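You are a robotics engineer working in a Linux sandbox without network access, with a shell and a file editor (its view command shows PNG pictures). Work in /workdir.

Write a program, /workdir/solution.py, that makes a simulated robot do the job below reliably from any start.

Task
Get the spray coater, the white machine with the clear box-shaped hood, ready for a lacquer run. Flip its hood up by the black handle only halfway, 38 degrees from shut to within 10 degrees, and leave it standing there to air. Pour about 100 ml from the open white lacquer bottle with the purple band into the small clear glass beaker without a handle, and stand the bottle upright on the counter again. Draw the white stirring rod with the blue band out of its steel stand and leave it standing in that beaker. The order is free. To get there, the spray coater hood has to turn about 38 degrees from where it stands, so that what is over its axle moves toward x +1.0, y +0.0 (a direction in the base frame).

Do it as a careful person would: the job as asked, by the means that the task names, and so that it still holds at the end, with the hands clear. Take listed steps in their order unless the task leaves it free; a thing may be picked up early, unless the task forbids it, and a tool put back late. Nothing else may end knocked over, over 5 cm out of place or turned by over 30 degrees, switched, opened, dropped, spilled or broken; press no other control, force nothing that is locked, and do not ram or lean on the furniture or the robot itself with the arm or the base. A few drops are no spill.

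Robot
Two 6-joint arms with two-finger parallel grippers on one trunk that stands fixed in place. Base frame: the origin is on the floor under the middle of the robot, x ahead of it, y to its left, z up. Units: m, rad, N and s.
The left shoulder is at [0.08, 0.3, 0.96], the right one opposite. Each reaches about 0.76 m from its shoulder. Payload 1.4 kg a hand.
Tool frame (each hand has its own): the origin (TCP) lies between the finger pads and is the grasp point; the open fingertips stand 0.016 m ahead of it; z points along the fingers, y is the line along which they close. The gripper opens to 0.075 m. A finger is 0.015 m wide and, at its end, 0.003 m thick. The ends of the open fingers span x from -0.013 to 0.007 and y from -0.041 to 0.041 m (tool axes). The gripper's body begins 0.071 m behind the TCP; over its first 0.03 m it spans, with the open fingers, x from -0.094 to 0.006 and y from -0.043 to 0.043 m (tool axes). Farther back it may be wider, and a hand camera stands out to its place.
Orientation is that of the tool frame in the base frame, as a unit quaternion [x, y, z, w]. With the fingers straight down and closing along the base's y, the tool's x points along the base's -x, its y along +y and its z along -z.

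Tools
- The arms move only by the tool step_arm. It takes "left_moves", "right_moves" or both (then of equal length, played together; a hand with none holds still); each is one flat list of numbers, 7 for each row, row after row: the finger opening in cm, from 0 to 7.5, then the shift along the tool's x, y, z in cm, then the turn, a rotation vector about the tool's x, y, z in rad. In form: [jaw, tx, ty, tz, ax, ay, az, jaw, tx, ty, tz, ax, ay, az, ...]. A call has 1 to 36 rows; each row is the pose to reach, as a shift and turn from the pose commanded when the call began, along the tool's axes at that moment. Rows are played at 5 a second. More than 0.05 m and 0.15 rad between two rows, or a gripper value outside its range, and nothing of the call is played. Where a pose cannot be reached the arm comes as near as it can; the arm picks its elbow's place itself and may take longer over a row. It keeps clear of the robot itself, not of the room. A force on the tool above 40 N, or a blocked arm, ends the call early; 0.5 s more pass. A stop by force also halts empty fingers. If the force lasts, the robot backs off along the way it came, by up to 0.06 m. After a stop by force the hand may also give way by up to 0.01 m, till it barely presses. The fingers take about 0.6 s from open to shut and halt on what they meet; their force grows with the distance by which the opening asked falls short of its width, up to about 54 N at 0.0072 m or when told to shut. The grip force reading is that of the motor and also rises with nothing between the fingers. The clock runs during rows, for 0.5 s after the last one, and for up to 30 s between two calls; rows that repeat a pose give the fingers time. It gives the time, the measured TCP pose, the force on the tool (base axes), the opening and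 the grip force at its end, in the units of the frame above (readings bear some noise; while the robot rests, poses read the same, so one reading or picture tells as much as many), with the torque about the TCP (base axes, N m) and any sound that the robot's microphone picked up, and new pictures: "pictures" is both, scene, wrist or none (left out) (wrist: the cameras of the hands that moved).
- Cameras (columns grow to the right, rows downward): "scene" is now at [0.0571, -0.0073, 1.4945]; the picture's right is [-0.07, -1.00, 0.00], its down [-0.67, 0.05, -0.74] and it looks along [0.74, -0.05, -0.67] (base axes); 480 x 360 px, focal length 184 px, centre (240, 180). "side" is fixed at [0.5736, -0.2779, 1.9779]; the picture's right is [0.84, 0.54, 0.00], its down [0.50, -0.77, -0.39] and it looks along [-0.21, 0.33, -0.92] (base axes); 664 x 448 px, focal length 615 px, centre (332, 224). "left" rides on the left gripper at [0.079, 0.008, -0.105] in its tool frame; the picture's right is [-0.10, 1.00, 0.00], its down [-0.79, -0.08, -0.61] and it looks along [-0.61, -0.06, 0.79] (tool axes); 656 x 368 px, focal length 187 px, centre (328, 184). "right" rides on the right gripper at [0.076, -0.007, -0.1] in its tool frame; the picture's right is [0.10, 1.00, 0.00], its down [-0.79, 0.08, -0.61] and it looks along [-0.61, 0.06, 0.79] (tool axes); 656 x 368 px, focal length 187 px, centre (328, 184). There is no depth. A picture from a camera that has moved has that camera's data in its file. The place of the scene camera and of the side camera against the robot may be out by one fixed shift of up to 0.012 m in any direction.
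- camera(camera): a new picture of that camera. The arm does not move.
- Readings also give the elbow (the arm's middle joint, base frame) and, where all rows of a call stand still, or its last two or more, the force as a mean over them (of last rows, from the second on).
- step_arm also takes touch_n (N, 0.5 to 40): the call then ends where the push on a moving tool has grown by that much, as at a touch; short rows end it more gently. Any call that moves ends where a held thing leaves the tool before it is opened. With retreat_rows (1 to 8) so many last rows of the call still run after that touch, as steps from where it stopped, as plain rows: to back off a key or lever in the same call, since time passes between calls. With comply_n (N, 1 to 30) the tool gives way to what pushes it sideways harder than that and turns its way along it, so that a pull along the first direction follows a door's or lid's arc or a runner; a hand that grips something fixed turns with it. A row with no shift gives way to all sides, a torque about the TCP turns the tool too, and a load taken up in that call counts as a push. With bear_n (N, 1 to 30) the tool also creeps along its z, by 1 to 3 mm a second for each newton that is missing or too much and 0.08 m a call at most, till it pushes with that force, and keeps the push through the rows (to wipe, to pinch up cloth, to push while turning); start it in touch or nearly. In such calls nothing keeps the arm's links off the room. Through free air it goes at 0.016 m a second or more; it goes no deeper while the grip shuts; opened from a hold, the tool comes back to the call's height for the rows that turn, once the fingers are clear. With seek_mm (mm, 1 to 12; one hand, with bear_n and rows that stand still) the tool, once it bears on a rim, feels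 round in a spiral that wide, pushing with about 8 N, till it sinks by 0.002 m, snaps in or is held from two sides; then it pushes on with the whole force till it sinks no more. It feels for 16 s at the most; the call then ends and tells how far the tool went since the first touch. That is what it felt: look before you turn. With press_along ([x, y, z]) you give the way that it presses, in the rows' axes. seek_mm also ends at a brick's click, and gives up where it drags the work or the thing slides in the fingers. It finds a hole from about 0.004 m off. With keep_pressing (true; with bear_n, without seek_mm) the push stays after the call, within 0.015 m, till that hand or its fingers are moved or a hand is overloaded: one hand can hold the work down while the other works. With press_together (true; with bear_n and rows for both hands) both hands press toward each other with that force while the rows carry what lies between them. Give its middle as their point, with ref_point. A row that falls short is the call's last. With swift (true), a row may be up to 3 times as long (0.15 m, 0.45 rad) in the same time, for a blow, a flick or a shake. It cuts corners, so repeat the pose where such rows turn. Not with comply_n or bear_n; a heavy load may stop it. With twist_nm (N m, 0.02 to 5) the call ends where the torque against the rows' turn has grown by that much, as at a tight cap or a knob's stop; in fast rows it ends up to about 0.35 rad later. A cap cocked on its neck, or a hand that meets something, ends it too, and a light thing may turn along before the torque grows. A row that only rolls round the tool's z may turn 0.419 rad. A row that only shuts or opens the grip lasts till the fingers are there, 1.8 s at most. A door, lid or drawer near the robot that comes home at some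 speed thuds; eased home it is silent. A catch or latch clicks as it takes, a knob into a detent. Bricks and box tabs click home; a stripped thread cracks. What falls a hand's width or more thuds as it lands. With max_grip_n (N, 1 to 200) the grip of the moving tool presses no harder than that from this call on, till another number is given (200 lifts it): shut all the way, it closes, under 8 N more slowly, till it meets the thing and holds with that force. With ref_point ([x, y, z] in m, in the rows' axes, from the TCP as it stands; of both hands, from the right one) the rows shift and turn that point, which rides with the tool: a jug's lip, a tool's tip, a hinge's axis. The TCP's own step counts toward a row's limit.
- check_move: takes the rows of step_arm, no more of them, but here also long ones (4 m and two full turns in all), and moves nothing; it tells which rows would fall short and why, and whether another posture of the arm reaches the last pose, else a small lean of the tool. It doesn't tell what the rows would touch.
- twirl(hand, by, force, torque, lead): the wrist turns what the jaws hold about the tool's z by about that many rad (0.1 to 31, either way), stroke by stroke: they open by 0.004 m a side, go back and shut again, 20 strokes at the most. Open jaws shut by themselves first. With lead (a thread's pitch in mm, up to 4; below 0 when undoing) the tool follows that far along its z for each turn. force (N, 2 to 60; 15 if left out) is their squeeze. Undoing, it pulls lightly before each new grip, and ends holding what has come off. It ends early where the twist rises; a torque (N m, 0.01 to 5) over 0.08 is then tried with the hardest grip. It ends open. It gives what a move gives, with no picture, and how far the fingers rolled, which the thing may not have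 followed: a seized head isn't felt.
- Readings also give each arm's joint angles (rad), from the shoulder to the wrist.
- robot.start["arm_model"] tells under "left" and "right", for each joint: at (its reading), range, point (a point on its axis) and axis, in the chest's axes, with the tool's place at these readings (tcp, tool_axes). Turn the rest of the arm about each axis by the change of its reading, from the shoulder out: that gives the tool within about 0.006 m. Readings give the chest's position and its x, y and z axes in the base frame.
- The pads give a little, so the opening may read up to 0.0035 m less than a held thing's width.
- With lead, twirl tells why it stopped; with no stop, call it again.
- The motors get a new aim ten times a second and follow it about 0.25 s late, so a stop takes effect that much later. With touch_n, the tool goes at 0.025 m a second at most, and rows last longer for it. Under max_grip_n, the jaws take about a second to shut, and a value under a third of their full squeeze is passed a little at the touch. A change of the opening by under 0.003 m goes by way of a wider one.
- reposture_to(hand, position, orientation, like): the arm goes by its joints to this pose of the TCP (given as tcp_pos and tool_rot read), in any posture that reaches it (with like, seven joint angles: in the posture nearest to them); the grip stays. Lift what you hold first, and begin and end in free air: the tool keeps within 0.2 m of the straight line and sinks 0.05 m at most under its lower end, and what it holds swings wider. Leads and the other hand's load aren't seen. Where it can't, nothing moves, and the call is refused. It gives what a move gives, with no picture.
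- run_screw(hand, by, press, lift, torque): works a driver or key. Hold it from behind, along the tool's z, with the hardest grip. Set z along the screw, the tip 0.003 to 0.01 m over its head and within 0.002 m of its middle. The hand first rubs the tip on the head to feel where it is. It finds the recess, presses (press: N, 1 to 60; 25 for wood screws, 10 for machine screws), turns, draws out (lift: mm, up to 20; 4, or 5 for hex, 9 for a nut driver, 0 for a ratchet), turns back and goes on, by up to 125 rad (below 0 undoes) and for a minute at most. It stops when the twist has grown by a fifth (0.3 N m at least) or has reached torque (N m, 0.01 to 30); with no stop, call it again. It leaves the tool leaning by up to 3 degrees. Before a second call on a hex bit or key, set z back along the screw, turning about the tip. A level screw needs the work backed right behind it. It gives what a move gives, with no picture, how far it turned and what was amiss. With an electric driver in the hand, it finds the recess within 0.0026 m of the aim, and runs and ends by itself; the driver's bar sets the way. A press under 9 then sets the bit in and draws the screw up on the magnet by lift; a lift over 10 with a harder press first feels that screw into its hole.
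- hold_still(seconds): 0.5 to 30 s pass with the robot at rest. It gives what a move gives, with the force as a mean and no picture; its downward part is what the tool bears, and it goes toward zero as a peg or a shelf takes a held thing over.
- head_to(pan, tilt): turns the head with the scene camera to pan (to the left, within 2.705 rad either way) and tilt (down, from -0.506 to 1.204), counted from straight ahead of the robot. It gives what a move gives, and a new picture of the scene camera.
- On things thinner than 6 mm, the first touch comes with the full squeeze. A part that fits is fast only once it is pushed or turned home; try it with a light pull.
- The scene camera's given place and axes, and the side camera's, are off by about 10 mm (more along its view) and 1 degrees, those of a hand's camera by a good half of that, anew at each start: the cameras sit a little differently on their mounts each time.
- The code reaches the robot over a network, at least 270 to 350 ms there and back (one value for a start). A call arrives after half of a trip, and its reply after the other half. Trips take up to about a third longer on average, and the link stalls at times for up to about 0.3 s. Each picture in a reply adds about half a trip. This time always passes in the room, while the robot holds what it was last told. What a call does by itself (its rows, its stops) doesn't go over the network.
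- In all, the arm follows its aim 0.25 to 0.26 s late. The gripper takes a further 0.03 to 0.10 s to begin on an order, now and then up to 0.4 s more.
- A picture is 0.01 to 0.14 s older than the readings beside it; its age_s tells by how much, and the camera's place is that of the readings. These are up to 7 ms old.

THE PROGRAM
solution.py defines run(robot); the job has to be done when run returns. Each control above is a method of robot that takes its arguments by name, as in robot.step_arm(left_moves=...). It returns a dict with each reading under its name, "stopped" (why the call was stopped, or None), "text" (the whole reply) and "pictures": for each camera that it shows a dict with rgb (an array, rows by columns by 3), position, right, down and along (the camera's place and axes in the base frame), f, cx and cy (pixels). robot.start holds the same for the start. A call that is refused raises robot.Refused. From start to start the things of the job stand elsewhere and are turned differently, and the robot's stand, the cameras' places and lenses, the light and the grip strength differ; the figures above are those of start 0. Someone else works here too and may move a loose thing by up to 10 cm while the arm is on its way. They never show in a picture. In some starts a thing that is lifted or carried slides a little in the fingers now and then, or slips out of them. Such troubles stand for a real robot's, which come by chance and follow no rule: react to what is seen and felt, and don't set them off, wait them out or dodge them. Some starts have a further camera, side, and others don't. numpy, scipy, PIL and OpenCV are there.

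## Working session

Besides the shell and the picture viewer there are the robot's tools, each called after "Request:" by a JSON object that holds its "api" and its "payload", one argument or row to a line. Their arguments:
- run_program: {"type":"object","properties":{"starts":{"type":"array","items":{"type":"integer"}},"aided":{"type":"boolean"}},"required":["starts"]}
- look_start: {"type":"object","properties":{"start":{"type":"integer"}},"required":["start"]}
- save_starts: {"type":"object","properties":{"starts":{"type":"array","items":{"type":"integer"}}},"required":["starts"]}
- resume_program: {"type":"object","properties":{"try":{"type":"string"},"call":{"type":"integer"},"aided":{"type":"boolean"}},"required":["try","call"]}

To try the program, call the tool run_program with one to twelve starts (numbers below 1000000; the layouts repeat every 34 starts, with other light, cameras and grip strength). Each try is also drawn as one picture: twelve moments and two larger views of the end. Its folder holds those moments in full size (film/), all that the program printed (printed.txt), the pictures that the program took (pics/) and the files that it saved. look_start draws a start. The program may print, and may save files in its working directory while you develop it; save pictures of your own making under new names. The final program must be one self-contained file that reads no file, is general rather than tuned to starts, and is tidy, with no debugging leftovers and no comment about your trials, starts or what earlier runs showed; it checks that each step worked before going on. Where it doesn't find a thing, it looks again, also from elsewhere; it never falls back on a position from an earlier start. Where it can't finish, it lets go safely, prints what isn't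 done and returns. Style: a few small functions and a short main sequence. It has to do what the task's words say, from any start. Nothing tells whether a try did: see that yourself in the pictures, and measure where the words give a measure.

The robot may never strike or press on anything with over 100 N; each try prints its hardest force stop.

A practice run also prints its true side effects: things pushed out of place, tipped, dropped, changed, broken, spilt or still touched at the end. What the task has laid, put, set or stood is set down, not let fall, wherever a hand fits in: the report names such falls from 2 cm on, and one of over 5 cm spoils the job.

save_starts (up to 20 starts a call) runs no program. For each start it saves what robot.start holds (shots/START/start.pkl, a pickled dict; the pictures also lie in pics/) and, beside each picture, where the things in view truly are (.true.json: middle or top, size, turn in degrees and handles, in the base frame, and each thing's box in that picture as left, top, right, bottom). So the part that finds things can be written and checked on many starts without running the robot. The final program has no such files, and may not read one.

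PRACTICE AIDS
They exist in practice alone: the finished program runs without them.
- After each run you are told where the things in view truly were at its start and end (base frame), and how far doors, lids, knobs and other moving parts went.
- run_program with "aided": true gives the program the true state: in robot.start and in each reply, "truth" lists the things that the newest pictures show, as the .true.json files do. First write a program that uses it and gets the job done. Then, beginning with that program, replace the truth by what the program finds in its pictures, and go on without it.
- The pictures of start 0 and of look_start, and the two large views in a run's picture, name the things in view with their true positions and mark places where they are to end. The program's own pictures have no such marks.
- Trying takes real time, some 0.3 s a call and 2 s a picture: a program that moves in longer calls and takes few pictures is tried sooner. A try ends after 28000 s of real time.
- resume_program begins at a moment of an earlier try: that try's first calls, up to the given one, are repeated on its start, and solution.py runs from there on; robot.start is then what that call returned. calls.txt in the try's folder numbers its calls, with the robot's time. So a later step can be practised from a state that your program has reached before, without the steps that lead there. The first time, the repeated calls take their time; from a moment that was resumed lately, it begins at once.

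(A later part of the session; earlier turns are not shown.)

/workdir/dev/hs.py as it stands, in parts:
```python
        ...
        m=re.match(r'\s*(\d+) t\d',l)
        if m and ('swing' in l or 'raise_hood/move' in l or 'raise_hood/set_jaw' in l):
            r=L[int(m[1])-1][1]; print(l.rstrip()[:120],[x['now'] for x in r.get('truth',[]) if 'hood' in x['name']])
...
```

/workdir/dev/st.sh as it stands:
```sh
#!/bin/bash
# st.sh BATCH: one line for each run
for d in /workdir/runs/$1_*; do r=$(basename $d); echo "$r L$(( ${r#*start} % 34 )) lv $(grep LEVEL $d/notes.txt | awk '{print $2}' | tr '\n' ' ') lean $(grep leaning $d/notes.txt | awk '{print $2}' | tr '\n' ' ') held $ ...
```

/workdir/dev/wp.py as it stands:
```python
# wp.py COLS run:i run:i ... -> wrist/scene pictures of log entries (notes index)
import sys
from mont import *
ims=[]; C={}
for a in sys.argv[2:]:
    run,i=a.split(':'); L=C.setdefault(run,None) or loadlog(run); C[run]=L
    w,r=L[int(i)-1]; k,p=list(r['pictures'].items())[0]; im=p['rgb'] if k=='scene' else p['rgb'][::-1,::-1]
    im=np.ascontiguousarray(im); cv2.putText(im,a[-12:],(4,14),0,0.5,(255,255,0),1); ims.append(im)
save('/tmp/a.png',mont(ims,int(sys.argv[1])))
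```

```bash
cd /workdir/dev; ./st.sh 032; sed 's#attempt/persist/##; s#raise_hood/##; s#pour_lacquer/persist/##' /workdir/runs/032_start228391/notes.txt | awk '/pour_lacquer\/move/{f=1} f' | grep -v -e "look left" | cut -c1-110 | sed -n '1,5p;22,125p'
```

```text
032_start228391 L13 lv 32.0  lean 0.68  held 0.3 tilts 24 stops 1 heard 0 minroom 19 
032_start27 L27 lv 32.5  lean 0.66  held 0.41 tilts 23 stops 0 heard 0 minroom 19 
032_start520115 L17 lv 32.0  lean 0.56  held stopped tilts 22 stops 3 heard 0 minroom 21 Trying again, as stopped in row 1 (right hand): the held thing left the tool; the commanded pose is now the measured one. 
 16 t41 pour_lacquer/move l p[ 550    0 1029] lag[ 2 -1 22] sag[-1.7 -2.4  0.3] op69.0 
 17 t42 pour_lacquer/move l p[ 548    0 1031] lag[ 4 -1 45] sag[-3.8 -5.4  0.8] op69.0 
 18 t43 pour_lacquer/look/picture* l p[ 548    1 1031] lag[ 3 -1 45] sag[-3.9 -5.4  0.7] op69.0 
      held 0.33 [98.  0. 32.] 19.8
      plan pour ['left', 20, 8, 1] room 21
 35 t63 pour/move* l p[ 452   21 1088] lag[ 6 -3 48] sag[-7.5 -6.7  1. ] op69.0 
 36 t64 pour/move* l p[ 453   23 1090] lag[ 5 -3 50] sag[-7.9 -6.6  0.7] op69.0 
 37 t65 pour/move* l p[ 452   24 1091] lag[ 5 -2 51] sag[-8.1 -6.8  0.7] op69.0 
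 38 t66 pour/move* l p[ 453   26 1091] lag[ 4 -2 52] sag[-8.1 -6.8  0.5] op69.0 
 39 t67 pour/move* l p[ 452   26 1081] lag[ 5 -2 54] sag[-8.5 -7.4  0.7] op69.0 
 40 t68 pour/move* l p[ 452   27 1073] lag[ 4 -3 55] sag[-8.5 -7.2  0.6] op69.0 
 41 t69 pour/move* l p[ 451   27 1066] lag[ 5 -3 53] sag[-8.3 -7.3  0.3] op69.0 
 42 t70 pour/move* l p[ 451   27 1063] lag[ 5 -4 49] sag[-8.3 -6.5  0.2] op69.0 
 43 t72 pour/look/picture* l p[ 451   27 1062] lag[ 5 -4 49] sag[-8.3 -6.5  0.2] op69.0 
      held 0.31 [99.1  0.  34.2] 21.6
      coater 0.18
      find beaker 0.76 [1.9 6.5 6.6]
 45 t75 pour/move* l p[ 454   31 1064] lag[ 5 -3 52] sag[-8.  -7.2  0.3] op69.0 
 46 t76 pour/look/picture* l p[ 455   31 1064] lag[ 5 -3 53] sag[-8.1 -7.3  0.3] op69.0 
      held 0.3 [99.3  0.  32.7] 20.4
      find beaker 0.74 [0.6 1.1 0. ]
      tilt 60.2 level 0
 48 t78 pour/move* l p[ 456   31 1067] lag[ 4 -2 53] sag[-8.1 -7.3  0.4] op69.0 
 49 t79 pour/look/picture* l p[ 456   31 1067] lag[ 4 -3 53] sag[-8.1 -7.3  0.4] op68.9 
      held 0.3 [79.5  0.  25.3] 20.4
      find beaker 0.69 [-0.4  0.6  0. ]
      tilt 62.4 level 0
 51 t81 pour/move* l p[ 455   31 1068] lag[ 3 -2 54] sag[-8.5 -7.1  0.3] op68.9 
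 52 t82 pour/look/picture* l p[ 455   31 1068] lag[ 3 -2 54] sag[-7.9 -7.3  0.2] op68.9 
      held 0.32 [83.7  0.  28. ] 22.2
      find beaker 0.71 [0.4 0.7 0. ]
      tilt 64.6 level 0
 54 t84 pour/move* l p[ 456   32 1069] lag[ 1 -1 55] sag[-8.2 -7.4 -0.1] op68.9 
 55 t85 pour/look/picture* l p[ 455   32 1068] lag[ 2 -2 56] sag[-8.2 -7.4 -0.1] op68.9 
      held 0.32 [85.  0. 29.] 22.9
      find beaker 0.73 [-0.2 -0.2  0. ]
      tilt 66.8 level 0
 57 t86 pour/move* l p[ 455   31 1067] lag[ 2 -1 58] sag[-8.3 -8.   0.3] op68.9 
 58 t88 pour/move* l p[ 455   32 1069] lag[ 1 -1 58] sag[-8.5 -7.7  0. ] op68.9 
 59 t88 pour/look/picture* l p[ 455   32 1069] lag[ 1 -1 58] sag[-8.5 -7.7  0. ] op68.9 
      held 0.32 [78.6  0.  22.6] 19.2
      find beaker 0.69 [-0.4  0.6  0. ]
      tilt 69.0 level 0
 61 t90 pour/move* l p[ 455   31 1071] lag[ 0 -1 57] sag[-8.5 -7.5 -0.2] op68.9 
 62 t91 pour/move* l p[ 455   31 1071] lag[ 0 -1 58] sag[-8.6 -7.8 -0.4] op68.9 
 63 t92 pour/look/picture* l p[ 455   31 1071] lag[ 0 -1 58] sag[-8.7 -7.8 -0.3] op68.9 
      held 0.34 [80.4  0.  23.8] 19.9
      find beaker 0.74 [0. 0. 0.]
      tilt 71.2 level 0
 65 t94 pour/move* l p[ 454   31 1072] lag[ 0  0 59] sag[-8.8 -7.7 -0.1] op68.9 
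 66 t95 pour/move* l p[ 454   30 1075] lag[ 0  0 58] sag[-8.4 -7.5 -0. ] op68.9 
 67 t96 pour/look/picture* l p[ 454   30 1075] lag[ 0  0 58] sag[-8.3 -7.6 -0. ] op68.9 
      held 0.31 [83.2  0.  28. ] 22.2
      find beaker 0.72 [0.  1.1 0. ]
      tilt 73.4 level 0
 69 t98 pour/move* l p[ 454   31 1076] lag[ 0  1 59] sag[-8.5 -7.9 -0.1] op68.9 
 70 t99 pour/look/picture* l p[ 454   31 1076] lag[ 0  1 59] sag[-8.6 -7.9  0. ] op68.9 
      held 0.31 [83.2  0.  28. ] 22.2
      find beaker 0.59 [ 0.  -0.2  0. ]
      tilt 75.6 level 0
 72 t101 pour/move* l p[ 455   31 1079] lag[-1  1 59] sag[-8.4 -7.9 -0.3] op68.9 
 73 t102 pour/move* l p[ 455   31 1082] lag[-2  2 59] sag[-8.4 -7.9  0.1] op68.9 
 74 t103 pour/look/picture* l p[ 455   31 1082] lag[-2  2 59] sag[-8.4 -7.9  0.1] op68.9 
      held 0.33 [82.7  0.  28. ] 22.1
      tilt 77.8 level 4.0
 76 t104 pour/look/picture* l p[ 455   31 1082] lag[-2  1 59] sag[-8.4 -7.9  0.1] op68.9 
      held 0.33 [83.1  0.  28.1] 22.2
      tilt 77.8 level 4.0
 78 t106 pour/nudge* l p[ 456   31 1086] lag[-2  1 55] sag[-8.  -7.2 -0. ] op68.9 
 79 t107 pour/look/picture* l p[ 456   31 1086] lag[-2  1 55] sag[-8.  -7.2 -0. ] op68.9 
      held 0.32 [84.5  0.  28.8] 22.7
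      tilt 78.6 level 7.5
 81 t109 pour/look/picture* l p[ 456   31 1086] lag[-2  1 55] sag[-8.  -7.2 -0. ] op68.9 
      held 0.32 [84.4  0.  29.5] 23.0
      find beaker 0.48 [0.6 5.4 0. ]
      tilt 78.6 level 2.0
 83 t110 pour/nudge* l p[ 456   30 1089] lag[-2  2 53] sag[-7.5 -7.1 -0.1] op68.9 
 84 t112 pour/look/picture* l p[ 456   31 1090] lag[-2  2 53] sag[-7.4 -7.  -0.1] op68.9 
      held 0.32 [100.    0.   34.4] 21.4
      tilt 79.4 level 5.5
 86 t113 pour/look/picture* l p[ 456   31 1090] lag[-2  2 53] sag[-7.4 -7.  -0.1] op68.9 
      held 0.32 [82.3  0.  26.3] 21.3
      tilt 79.4 level 8.0
 88 t115 pour/look/picture* l p[ 456   31 1090] lag[-2  2 53] sag[-7.4 -7.  -0.1] op68.9 
      held 0.32 [100.7   0.   33.9] 21.4
      tilt 79.4 level 8.0
 90 t117 pour/nudge* l p[ 456   30 1091] lag[-2  2 53] sag[-7.5 -7.   0.1] op68.9 
 91 t118 pour/look/picture* l p[ 456   31 1092] lag[-2  2 52] sag[-7.2 -6.9 -0. ] op68.9 
      held 0.33 [81.1  0.  26.1] 21.0
      tilt 80.2 level 8.0
 93 t119 pour/nudge* l p[ 456   30 1096] lag[-2  2 50] sag[-7.1 -6.4  0.1] op68.9 
 94 t120 pour/look/picture* l p[ 456   30 1096] lag[-2  2 50] sag[-7.1 -6.4  0.1] op68.9 
      held 0.34 [100.    0.   33.7] 21.1
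      tilt 81.0 level 7.0
 96 t122 pour/nudge* l p[ 456   30 1098] lag[-2  2 48] sag[-6.9 -6.2  0. ] op68.9 
 97 t123 pour/look/picture* l p[ 456   30 1098] lag[-2  2 48] sag[-7.  -6.3  0.1] op68.9 
      held 0.33 [81.2  0.  26.8] 21.4
      tilt 81.8 level 11.5
 99 t125 pour/look/picture* l p[ 456   30 1098] lag[-2  2 48] sag[-7.  -6.3  0.1] op68.9 
      held 0.33 [100.    0.   34.8] 21.7
      tilt 81.8 level 14.0
101 t127 pour/look/picture* l p[ 456   30 1098] lag[-2  2 48] sag[-7.  -6.3  0.1] op68.9 
      held 0.34 [82.   0.  27.1] 21.7
      tilt 81.8 level 14.5
103 t128 pour/nudge* l p[ 456   30 1101] lag[-3  2 46] sag[-6.7 -5.9  0.1] op68.9 
104 t129 pour/look/picture* l p[ 456   30 1101] lag[-3  2 46] sag[-6.7 -5.9  0.1] op68.9 
      held 0.36 [99.3  0.  33.9] 21.4
      tilt 82.6 level 15.0
106 t131 pour/move* l p[ 458   40 1103] lag[-3  3 41] sag[-5.6 -5.4  0. ] op68.9 
```

```bash
cd /workdir/dev; sed 's#attempt/persist/##; s#raise_hood/##; s#pour_lacquer/persist/##' /workdir/runs/032_start228391/notes.txt | sed -n '8,36p' | cut -c1-150;  sed 's#attempt/persist/##; s#raise_hood/##; s#pour_lacquer/persist/##' /workdir/runs/032_start228391/notes.txt | awk '/^106 /{f=1} f' | grep -e tilt -e held -e move | head -28 | cut -c1-110; python3 wp.py 2 032_start228391:19 032_start228391:44 032_start228391:80 032_start228391:95 032_start228391:105 030_start228391:18
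```

```text
      spot hood 0.74 0.2
      spot bottle 0.39 [567.6  -3.5 900. ]
      spot beaker 0.68 [466.6 140.8 900. ]
      spot rod 0.63 [453.6 309.5 900. ]
      coater 0.5
      spot hood 0.74 0.1
      spot bottle 0.39 [567.8  -2.8 900. ]
      spot beaker 0.68 [467.1 140.8 900. ]
      spot rod 0.63 [454.3 309.5 900. ]
      coater 0.5
      spot hood 0.75 0.1
      spot bottle 0.39 [567.8  -2.8 900. ]
      spot beaker 0.68 [467.1 140.5 900. ]
      spot rod 0.63 [454.4 309.5 900. ]
      plan take the bottle and pour ['left', 20, 0] room 19
      plan move [] room 45
 10 t26 pour_lacquer/take/travel/move l p[ 442    0 1026] lag[ 4 -3 -1] sag[-0.3  0.  -0. ] op74.8 
 11 t28 pour_lacquer/take/look/picture l p[ 442    0 1026] lag[ 3 -3 -2] sag[-0.2  0.   0. ] op74.8 
      coater 0.29
      look left shift [0. 0. 0.] twist [ 5.2  2.7 -1.5]
      find bottle 0.72 [-13.3   1.1  20.1]
 12 t32 pour_lacquer/take/move l p[ 498   -2 1020] lag[ 3 -2 -1] sag[-0.4 -0.2 -0.2] op74.8 
 13 t33 pour_lacquer/take/look/picture l p[ 498   -2 1021] lag[ 3 -2 -2] sag[-0.4 -0.2 -0.2] op74.8 
      coater 0.34
      look left shift [ 15.   -1.  -20.1] twist [ 5.   2.8 -1.6]
      find bottle 0.65 [  9.6   1.1 -21.9]
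 14 t37 pour_lacquer/take/move l p[549   0 998] lag[ 3 -2 -2] sag[-0.2 -0.3  0. ] op74.8 
 15 t38 pour_lacquer/take/set_jaw l p[549   0 999] lag[ 3 -2 -2] sag[-0.2 -0.3  0. ] op68.9 
 16 t41 pour_lacquer/move l p[ 550    0 1029] lag[ 2 -1 22] sag[-1.7 -2.4  0.3] op69.0 
106 t131 pour/move* l p[ 458   40 1103] lag[-3  3 41] sag[-5.6 -5.4  0. ] op68.9 
107 t132 pour/move* l p[ 459   50 1103] lag[-3  2 38] sag[-5.  -5.2 -0.2] op68.9 
108 t133 pour/move* l p[ 460   61 1102] lag[-3  2 36] sag[-4.4 -4.8 -0.2] op68.9 
      held 0.39 [99.4  0.  34.4] 21.6
      tilt 83.4 level 24.5
      held 0.4 [99.2  0.  34. ] 21.5
      tilt 83.4 level 26.5
      held 0.39 [99.2  0.  34. ] 21.5
      tilt 83.4 level 29.5
115 t140 pour/move* l p[ 456   62 1089] lag[ 0  1 43] sag[-4.2 -5.9  0.3] op69.1 
116 t141 pour/move* l p[ 456   64 1085] lag[ 0 -1 41] sag[-4.2 -5.5 -0.1] op69.1 
117 t142 pour/move* l p[ 455   66 1079] lag[ 1 -2 42] sag[-4.4 -5.7  0.1] op69.1 
118 t143 pour/move* l p[ 454   66 1074] lag[ 2 -2 41] sag[-4.4 -5.3 -0. ] op69.1 
119 t144 pour/move* l p[ 456   65 1086] lag[ 2 -3 41] sag[-4.2 -5.4  0.2] op69.1 
120 t145 pour/move* l p[ 457   63 1100] lag[ 2 -3 39] sag[-4.1 -4.9  0. ] op69.1 
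121 t146 pour/move* l p[ 458   62 1118] lag[ 3 -3 33] sag[-3.7 -4.3  0.3] op69.1 
122 t147 pour/move* l p[ 457   61 1134] lag[ 4 -4 29] sag[-3.8 -4.1  0.2] op69.1 
123 t149 pour/move l p[ 458   44 1137] lag[ 6 -4 27] sag[-3.7 -3.9  0.6] op69.1 
124 t151 pour/move l p[ 461   43 1147] lag[ 4 -2 19] sag[-2.2 -3.1  0.9] op69.1 
      plan move [] room 21
125 t153 put_bottle/travel/move l p[ 518    1 1063] lag[ 7 -3 19] sag[-2.3 -3.   0.5] op69.1 
      held 0.37 [99.7  0.  35.7] 22.4
127 t156 put_bottle/move l p[ 522    0 1052] lag[ 6 -3 15] sag[-2.3 -2.7  0.3] op69.1 
128 t157 put_bottle/move l p[ 523    1 1036] lag[ 5 -3 15] sag[-2.5 -2.9  0.6] op69.1 
129 t159 put_bottle/move l p[ 522    0 1027] lag[-1  0 -7] sag[0.1 0.3 0.2] op69.1 
130 t160 put_bottle/let_go/move l p[ 522    0 1027] lag[0 0 0] sag[-0.   0.2 -0. ] op69.1 
132 t164 put_bottle/let_go/move l p[ 455   -2 1052] lag[-2  2  3] sag[-0.   0.   0.3] op74.8 
      plan move [] room 34
```

View /tmp/a.png

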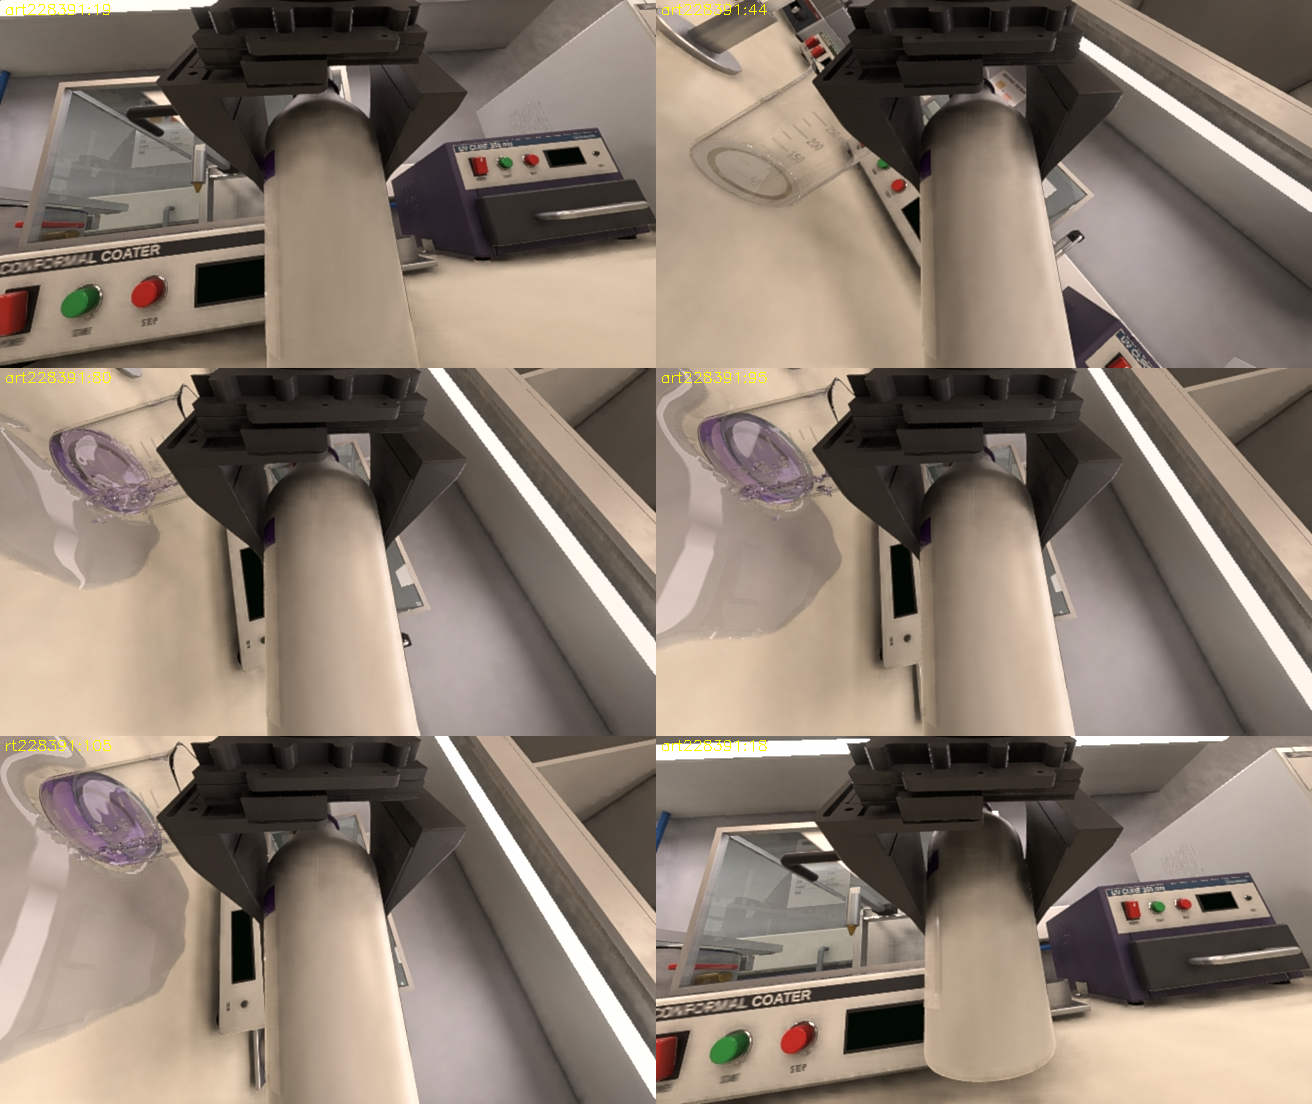

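```bash
cd /workdir/dev; ls; ls s; wc -l s/*.py; cat s/a_geo.py s/b_view.py
```

```text
base.py
build.sh
cap
cap2.py
cap3.py
cap4.py
cap5.py
capf
caph
capl
capr
devfail.py
devfake.py
devlog.py
e1.py
e2.py
e3.py
e4.py
fake.py
hs.py
kin.py
lab.py
lib.py
mk.sh
mont.py
ns.py
per.py
pl.py
pt.py
replay.py
s
s_016
s_017
s_021
s_028
s_030
st.sh
starts.txt
sub.py
summ.py
t1.py
t10.py
t100.py
t101.py
t102.py
t103.py
t104.py
t105.py
t106.py
t107.py
t108.py
t11.py
t2.py
t20.py
t21.py
t22.py
t23.py
t24.py
t25.py
t26.py
t27.py
t28.py
t29.py
t3.py
t30.py
t31.py
t32.py
t33.py
t34.py
t35.py
t36.py
t37.py
t38.py
t39.py
t4.py
t40.py
t41.py
t42.py
t43.py
t44.py
t45.py
t46.py
t47.py
t48.py
t5.py
t50.py
t51.py
t52.py
t53.py
t54.py
t55.py
t56.py
t57.py
t58.py
t59.py
t6.py
t60.py
t61.py
t62.py
t63.py
t64.py
t65.py
t66.py
t67.py
t68.py
t69.py
t7.py
t70.py
t71.py
t72.py
t73.py
t8.py
t80.py
t81.py
t82.py
t83.py
t84.py
t85.py
t86.py
t87.py
t88.py
t89.py
t9.py
t90.py
t91.py
t92.py
t93.py
t94.py
t95.py
vis.py
wp.py
x1.py
x2.py
x3.py
a_geo.py
b_view.py
c_models.py
d_plan.py
e_hand.py
f_steps.py
   55 s/a_geo.py
   82 s/b_view.py
  191 s/c_models.py
  111 s/d_plan.py
  287 s/e_hand.py
  328 s/f_steps.py
 1054 total
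import re
from contextlib import suppress
from functools import partial
from itertools import product

import cv2
import numpy as np
from scipy.spatial.transform import Rotation

X, Y, Z = np.eye(3)
COUNTER, OPEN = 0.9, 0.075
HOOD_ANGLE = 38
HOOD_WEIGHT, HOOD_DRAG = 4, 6  # N at the handle
STIFFNESS = np.array([80, 80, 80, 10, 10, 10])  # N m / rad
LEVEL = 0.0315  # of 100 ml in the beaker

BOTTLE_R, BOTTLE_H, NECK_R = 0.036, 0.188, 0.0135
BEAKER_R, BEAKER_H = 0.034, 0.095
ROD_R, ROD_L, STAND_H = 0.004, 0.2, 0.075
HANDLE, HINGE = np.array([0, 0, 0.198]), np.array([0.317, 0, 0.268])


def unit(a):
    return a / np.maximum(np.linalg.norm(a, axis=-1, keepdims=True), 1e-9)


def rot(vector):
    return Rotation.from_rotvec(vector).as_matrix()


def rotvec(matrix):
    return Rotation.from_matrix(matrix).as_rotvec()


def turn(axis, degrees):
    return rot(np.radians(degrees) * axis)


def heading(azimuth):
    return turn(Z, azimuth) @ X


def tool(azimuth, pitch, roll=0):
    """Orientation of a hand that points to azimuth, pitched down; roll 0 has its camera below."""
    return turn(Z, azimuth) @ turn(Y, 90 + pitch) @ turn(Z, roll)


def between(poses, step, angle):
    """The poses after the first, filled in so that no step is longer than this (m, rad)."""
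    filled = []
    for (p, R), (q, S) in zip(poses, poses[1:]):
        w = rotvec(R.T @ S)
        n = int(max(np.linalg.norm(q - p) / step, np.linalg.norm(w) / angle)) + 1
        filled += [(p + (q - p) * k / n, R @ rot(w * k / n)) for k in range(1, n + 1)]
    return filled


# Colours as weights on the logarithm of red, green and blue.
DARK, RED, BLUE, PURPLE = (-1 / 3, -1 / 3, -1 / 3), (1, -1, 0), (-1, 0, 1), (0.4, -1, 0.6)


class View:
    """One picture with its camera. Its measures take strokes: rows of points in the room."""

    def __init__(self, picture):
        self.rgb, self.f = picture["rgb"], picture["f"]
        self.centre = np.array([picture["cx"], picture["cy"]]) - 0.5
        self.p = np.array(picture["position"], float)
        self.R = rot(rotvec(np.c_[picture["right"], picture["down"], picture["along"]]))
        self.channels = {}

    def project(self, points):
        d = (points - self.p) @ self.R
        return self.centre + self.f * d[..., :2] / np.maximum(d[..., 2:], 1e-3)

    def sample(self, colour, pixels):
        if colour not in self.channels:
            self.channels[colour] = np.log(self.rgb + np.float32(15)) @ np.float32(colour)
        return cv2.remap(self.channels[colour], np.float32(pixels), None, cv2.INTER_LINEAR, borderValue=np.nan)

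    def across(self, colour, stroke, offsets):
        """The colour at these distances (pixels) to the left of a stroke."""
        pixels = self.project(stroke)
        left = unit(np.gradient(pixels, axis=-2))[..., ::-1] * (1, -1)
        return [self.sample(colour, pixels + offset * left) for offset in offsets]

    def edge(self, colour, stroke, scale):
        """From -1 to 1 at each point: how much more of the colour lies left of the stroke than right."""
        left, right = self.across(colour, stroke, (1.1, -1.1))
        return np.nan_to_num(np.tanh((left - right) / scale))

    def ridge(self, colour, stroke, scale, width=1.5):
        """From 0 to 1 at each point: how much more of the colour lies on the stroke than on both sides."""
        left, middle, right = self.across(colour, stroke, (width, 0, -width))
        return np.nan_to_num(np.tanh(np.maximum(middle - np.maximum(left, right), 0) / scale))

    def level(self, doubt=4):
        """Turns the camera so that the picture's straight lines run along the room's axes, and returns the turn.
        About y it seeks only so many degrees, as a tilted hood offers a second answer there."""
        grey = cv2.createCLAHE(2.0, (4, 4)).apply(cv2.cvtColor(self.rgb, cv2.COLOR_RGB2GRAY))
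        ends = cv2.createLineSegmentDetector().detect(grey)[0].reshape(-1, 2, 2)
        length = np.linalg.norm(ends[:, 0] - ends[:, 1], axis=1)
        ends, length = ends[length > 15], length[length > 15]
        rays = np.dstack([(ends - self.centre) / self.f, np.ones((len(ends), 2))]) @ self.R.T
        planes = unit(np.cross(rays[:, 0], rays[:, 1]))
        turns = rot(np.radians(grid((8, doubt, 8), (1, 1, 1))))
        misfit = np.abs(planes @ turns.transpose(0, 2, 1)).min(-1)
        Q = turns[(np.exp(-(misfit / 0.015) ** 2) @ length).argmax()]
        for width in (0.02, 0.015, 0.01, 0.01, 0.008, 0.008):
            normals = planes @ Q.T
            axes = np.eye(3)[np.abs(normals).argmin(1)]
            misfit, J = (normals * axes).sum(1), np.cross(normals, axes)
            weighted = J.T * length * np.exp(-(misfit / width) ** 2)
            Q = rot(-np.linalg.solve(weighted @ J + np.eye(3), weighted @ misfit)) @ Q
        self.R = Q @ self.R
        return Q


def grid(spans, steps):
    axes = [step * np.arange(-round(span / step), round(span / step) + 1) for span, step in zip(spans, steps)]
    return np.stack(np.meshgrid(*axes), -1).reshape(-1, len(axes))


def search(score, guess, spans, step):
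    """The best score within spans of the guess, and its place: a grid, then its best peaks refined."""
    steps = np.ones(len(spans)) * step
    places = guess + grid(spans, steps)
    scores = np.concatenate([score(part) for part in np.array_split(places, len(places) // 3000 + 1)])
    around, peaks = grid(2 * steps * (np.array(spans) > 0), steps), []
    for _ in range(4):
        best = places[scores.argmax()]
        scores[(np.abs(places - best) < 2.5 * steps).all(1)] = -np.inf
        for size in (0.5, 0.25, 0.25, 0.12, 0.06):
            fine = score(best + size * around)
            best = best + size * around[fine.argmax()]
        peaks.append((fine.max(), best))
    return max(peaks, key=lambda peak: peak[0])
```

```bash
cd /workdir/dev; cat s/c_models.py
```

```text
def line(start, end, n):
    return np.linspace(start, end, n + 2, axis=-2)[..., 1:-1, :]


def sides(corners, n):
    corners = np.array(corners) / 1000
    return [line(a, b, n) for a, b in zip(corners, np.roll(corners, -1, 0))]


def panel_box(x, left, right, low, high, n):
    return sides([(x, left, low), (x, right, low), (x, right, high), (x, left, high)], n)


def button(y):
    a = np.linspace(0, 2 * np.pi, 10, endpoint=False)
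    return np.c_[np.full(10, 17.7), y - 9.5 * np.cos(a), 46.8 + 9.5 * np.sin(a)] / 1000


def around(view, places, height, radius, angle, n, axis=Z):
    """A stroke on round things standing at places. Each of height, radius and angle is a number or
    (from, to); angle 0 faces the camera, -1 and 1 are the left and right outline."""
    height, radius, angle = (np.linspace(*np.broadcast_to(v, 2), n)[:, None] for v in (height, radius, angle))
    axis = np.asarray(axis)[..., None, :]
    right = np.cross(axis, view.p - places[:, None])
    angle = angle * np.arccos(np.minimum(radius / np.linalg.norm(right, axis=-1, keepdims=True), 0.5))
    right = unit(right)
    return places[:, None] + height * axis + radius * (np.cos(angle) * np.cross(right, axis) + np.sin(angle) * right)


def outline(view, places, height, radius, n, axis=Z):
    """Both sides of round things, each with the thing on its left."""
    return [around(view, places, height, radius, side, n, axis)[:, ::side] for side in (1, -1)]


def either_way(edge):
    """For an outline that may be lighter or darker than what lies behind it."""
    return np.abs(edge.reshape(len(edge), -1, 3).mean(-1)).repeat(3, 1)


def mean(parts):
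    return np.concatenate(parts, -1).mean(-1)


def both(a, b):
    return np.sqrt(np.maximum(a, 0) * np.maximum(b, 0))


def coater_score(view, places):
    """Display, name strip, switch, buttons and blue bed. The coater's place is under the shut hood's handle."""
    at = places[:, None]
    dark = panel_box(22, -1.6, -107.8, 31.6, 61.6, 8) + panel_box(22, 158, -158, 73.6, 84.7, 12)[::2]
    red = panel_box(18, 143, 121.7, 31.5, 63.3, 3) + [button(34), button(84)[::-1]]
    blue = sides([(64.5, 89, 92), (64.5, -89, 92), (202, -89, 92), (202, 89, 92)], 6)
    return mean([view.edge(colour, at + stroke, scale) for colour, strokes, scale in
                 ((DARK, dark, 1.5), (RED, red, 0.7), (BLUE, blue, 0.5)) for stroke in strokes])


def hood_score(view, coater, angles):
    """The black handle: two stems, and a bar that ends at them."""
    width = 0.009 * view.f / np.linalg.norm(coater + HANDLE - view.p)

    def dark(start, end, n):
        stroke = (HANDLE - HINGE + line(start, end, n)) @ rot(np.radians(-angles) * Y)
        return view.ridge(DARK, coater + HINGE + stroke, 0.5, width)

    stems = [dark((0.012, y, 0), (0.03, y, 0), 3) for y in (-0.05, 0.05)]
    beyond = [dark(0.058 * side, 0.09 * side, 5) for side in (Y, -Y)]
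    return mean([dark(-0.045 * Y, 0.045 * Y, 12), *stems]) - mean(beyond)


def band(ring):
    return [ring(0.1045, BOTTLE_R, (-0.85, 0.85), 10), ring(0.117, BOTTLE_R, (0.85, -0.85), 10)]


def bottle_score(view, places):
    """From above: the outline, the band, the plain shoulder, the collar and the dark mouth."""
    ring = partial(around, view, places)
    body = outline(view, places, (0.012, 0.128), BOTTLE_R, 9) + [ring(0.001, 0.0335, (-0.8, 0.8), 6)]
    body += outline(view, places, (0.143, 0.164), (0.0315, 0.0165), 3)
    plain = [ring(0.126, BOTTLE_R, (-0.7, 0.7), 5), ring(0.15, 0.026, (-0.6, 0.6), 5),
             ring((0.122, 0.158), (BOTTLE_R, 0.021), 0, 5)]
    collar, mouth = ring(0.1716, 0.0148, (-1, 1), 12), ring(BOTTLE_H, 0.0114, (-2, 1.7), 12)
    return mean([either_way(view.edge(DARK, s, 0.25)) for s in body] + [view.edge(PURPLE, s, 0.2) for s in band(ring)]
                + [0.5 - np.abs(view.edge(DARK, s, 0.25)) for s in plain]
                + [view.ridge(DARK, collar, 0.3), view.ridge(PURPLE, collar, 0.1), view.edge(DARK, mouth, 0.6)])


def near_bottle_score(view, places):
    """From close by: both outlines, the dark collar over a plain shoulder, and the band if it is on this side."""
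    ring = partial(around, view, places)
    body = outline(view, places, (0.045, 0.128), BOTTLE_R, 9)
    shoulder = outline(view, places, (0.143, 0.164), (0.0315, 0.0165), 6)
    flanks = [mean([either_way(view.edge(DARK, s, 0.15)) for s in flank]) for flank in zip(body, shoulder)]
    collar = mean([view.ridge(DARK, ring(0.1716, 0.0148, (-0.9, 0.9), 12), 0.6, 3)])
    plain = [ring(0.126, BOTTLE_R, (-0.7, 0.7), 6), ring(0.15, 0.026, (-0.7, 0.7), 6)]
    rough = mean([np.abs(view.edge(DARK, s, 0.15)) for s in plain])
    return both(both(*flanks), collar * (1 - rough)) + 0.15 * mean([view.edge(PURPLE, s, 0.2) for s in band(ring)])


def held_bottle_score(view, places, axis):
    """As much of the bottle as the hand that holds it sees: its foot or its collar, by where it is held."""
    ring = partial(around, view, places, axis=axis)
    body = outline(view, places, (0.012, 0.085), BOTTLE_R, 12, axis)
    foot = mean([either_way(view.edge(DARK, ring(0.001, 0.0335, (-0.8, 0.8), 15), 0.2))])
    collar = mean([view.ridge(DARK, ring(0.1716, 0.0148, (-0.9, 0.9), 12), 0.6, 3)])
    return (mean([either_way(view.edge(DARK, s, 0.2)) for s in body]) + np.maximum(foot, collar)
            + mean([view.edge(PURPLE, s, 0.2) for s in band(ring)])) / 3


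def beaker_base(view, places, scale):
    """The ring in the beaker's bottom, or the lacquer that covers it."""
    width = max(1.5, 0.0045 * view.f / np.linalg.norm(places[0] - view.p))
    ring = view.ridge(DARK, around(view, places, 0.001, 0.0235, (-2, 2), 32), scale, width)
    lacquer = outline(view, places, (0.004, 0.02), 0.033, 5) + [around(view, places, 0.003, 0.033, (-0.9, 0.9), 16)]
    return np.maximum(mean([ring]), mean([view.edge(PURPLE, s, 0.15) for s in lacquer]))


def beaker_score(view, places):
    """From above, the rim shows as a dark ring, and the full measure of lacquer as a purple patch."""
    ring = partial(around, view, places)
    rim = view.ridge(DARK, ring(0.0945, 0.0344, (-2, 2), 32), 0.2)
    patch = outline(view, places, (0.004, LEVEL), 0.033, 6)
    patch += [ring(0.004, 0.033, (-0.9, 0.9), 14), ring(LEVEL, 0.033, (1.1, 2.9), 14)]
    filled = mean([view.edge(PURPLE, s, 0.08) for s in patch]) - 0.18
    return np.maximum(both(mean([rim]), beaker_base(view, places, 0.2)), filled)


def near_beaker_score(view, places):
    """From close by, the walls show."""
    walls = [mean([np.abs(view.edge(DARK, s, 0.15))]) for s in outline(view, places, (0.005, 0.065), 0.0343, 12)]
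    return both(np.minimum(*walls), beaker_base(view, places, 0.1))


def lacquer_level(view, place):
    """How high the purple reaches on the beaker's far wall. Dark spots, such as a finger, count neither way."""
    heights = np.arange(-0.006, 0.08, 0.0005)
    wall = view.project(around(view, place + heights[:, None] * Z, 0, 0.0325, (1.2, 2.8), 32))
    counter = view.project(around(view, place[None], 0, 0.045, (-1.2, 1.2), 24))
    if np.isnan(view.sample(DARK, counter)).all():
        return 0
    purple, blue, red, dark = (view.sample(colour, wall) - np.nanmedian(view.sample(colour, counter))
                               for colour in (PURPLE, (0, -1, 1), RED, DARK))
    wet = (purple > 0.06) & (blue > 0.06) & (red > -0.08)
    filled = np.cumsum(np.where(wet, 0.65, np.where(dark > 0.6, -0.05, -0.5)).mean(1))
    return max(heights[filled.argmax()], 0) if filled.max() > 2 else 0


def rod_score(view, places, axis=Z):
    """The rod whose lower end is at places."""
    ring = partial(around, view, places, axis=axis)
    blue = outline(view, places, (0.179, 0.192), ROD_R, 6, axis)
    blue += [ring(0.177, ROD_R, (-0.4, 0.4), 4), ring(0.194, ROD_R, (0.4, -0.4), 4)]
    shaft = outline(view, places, (0.075, 0.165), ROD_R, 6, axis)
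    return mean([view.edge(BLUE, s, 0.5) for s in blue] + [either_way(view.edge(DARK, s, 0.25)) for s in shaft])


def stand_score(view, places):
    """The steel stand with the rod in it."""
    tube = outline(view, places, (0.015, 0.065), 0.01, 8)
    foot = around(view, places, 0.005, 0.028, (-1.4, 1.4), 16)
    stand = mean([view.edge(DARK, s, 0.4) for s in tube] + [view.edge(BLUE, foot, 0.15)])
    return both(stand, rod_score(view, places + 0.008 * Z))


def near_stand_score(view, places):
    """From close by, the tube's mouth shows and the stand's foot does not."""
    tube = [either_way(view.edge(DARK, s, 0.2)) for s in outline(view, places, (0.035, 0.07), 0.01, 9)]
    mouth = view.ridge(DARK, around(view, places, STAND_H, 0.0055, (-1, 1), 8), 0.3, 2.5)
    return both(both(mean(tube), mean([mouth])), rod_score(view, places + 0.008 * Z))


def leaning_rod_score(view, beaker, fits):
    """The rod in the beaker. A fit is its top from the beaker's place, and how far to the left it is low down."""
    axis = unit(fits[:, :3] - 0.04 * Z - fits[:, 3:] * Y)
    return rod_score(view, beaker + fits[:, :3] - ROD_L * axis, axis)


# For each thing its model and the least score that counts as seeing it.
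FROM_ABOVE = {"bottle": (bottle_score, 0.32), "beaker": (beaker_score, 0.34), "rod": (stand_score, 0.36)}
FROM_CLOSE = {"bottle": (near_bottle_score, 0.45), "beaker": (near_beaker_score, 0.45), "rod": (near_stand_score, 0.45)}

FINGER = np.array([(-42.4, 37.5, -32.7), (-8.8, 37.5, 16.3), (3.2, 37.5, 16.2), (4, 40, 16.4),
                   (6.9, 43.1, -14.4), (8, 50.7, -35.7)]) / 1000


def finger_score(view, shifts):
    """The outline of the open fingers, in the tool's frame."""
    return mean([-side * view.edge(DARK, line(a, b, n) * (1, side, 1) - shifts[:, None], 1.2)
                 for side in (1, -1) for a, b, n in zip(FINGER, FINGER[1:], (14, 3, 2, 9, 8))])
```

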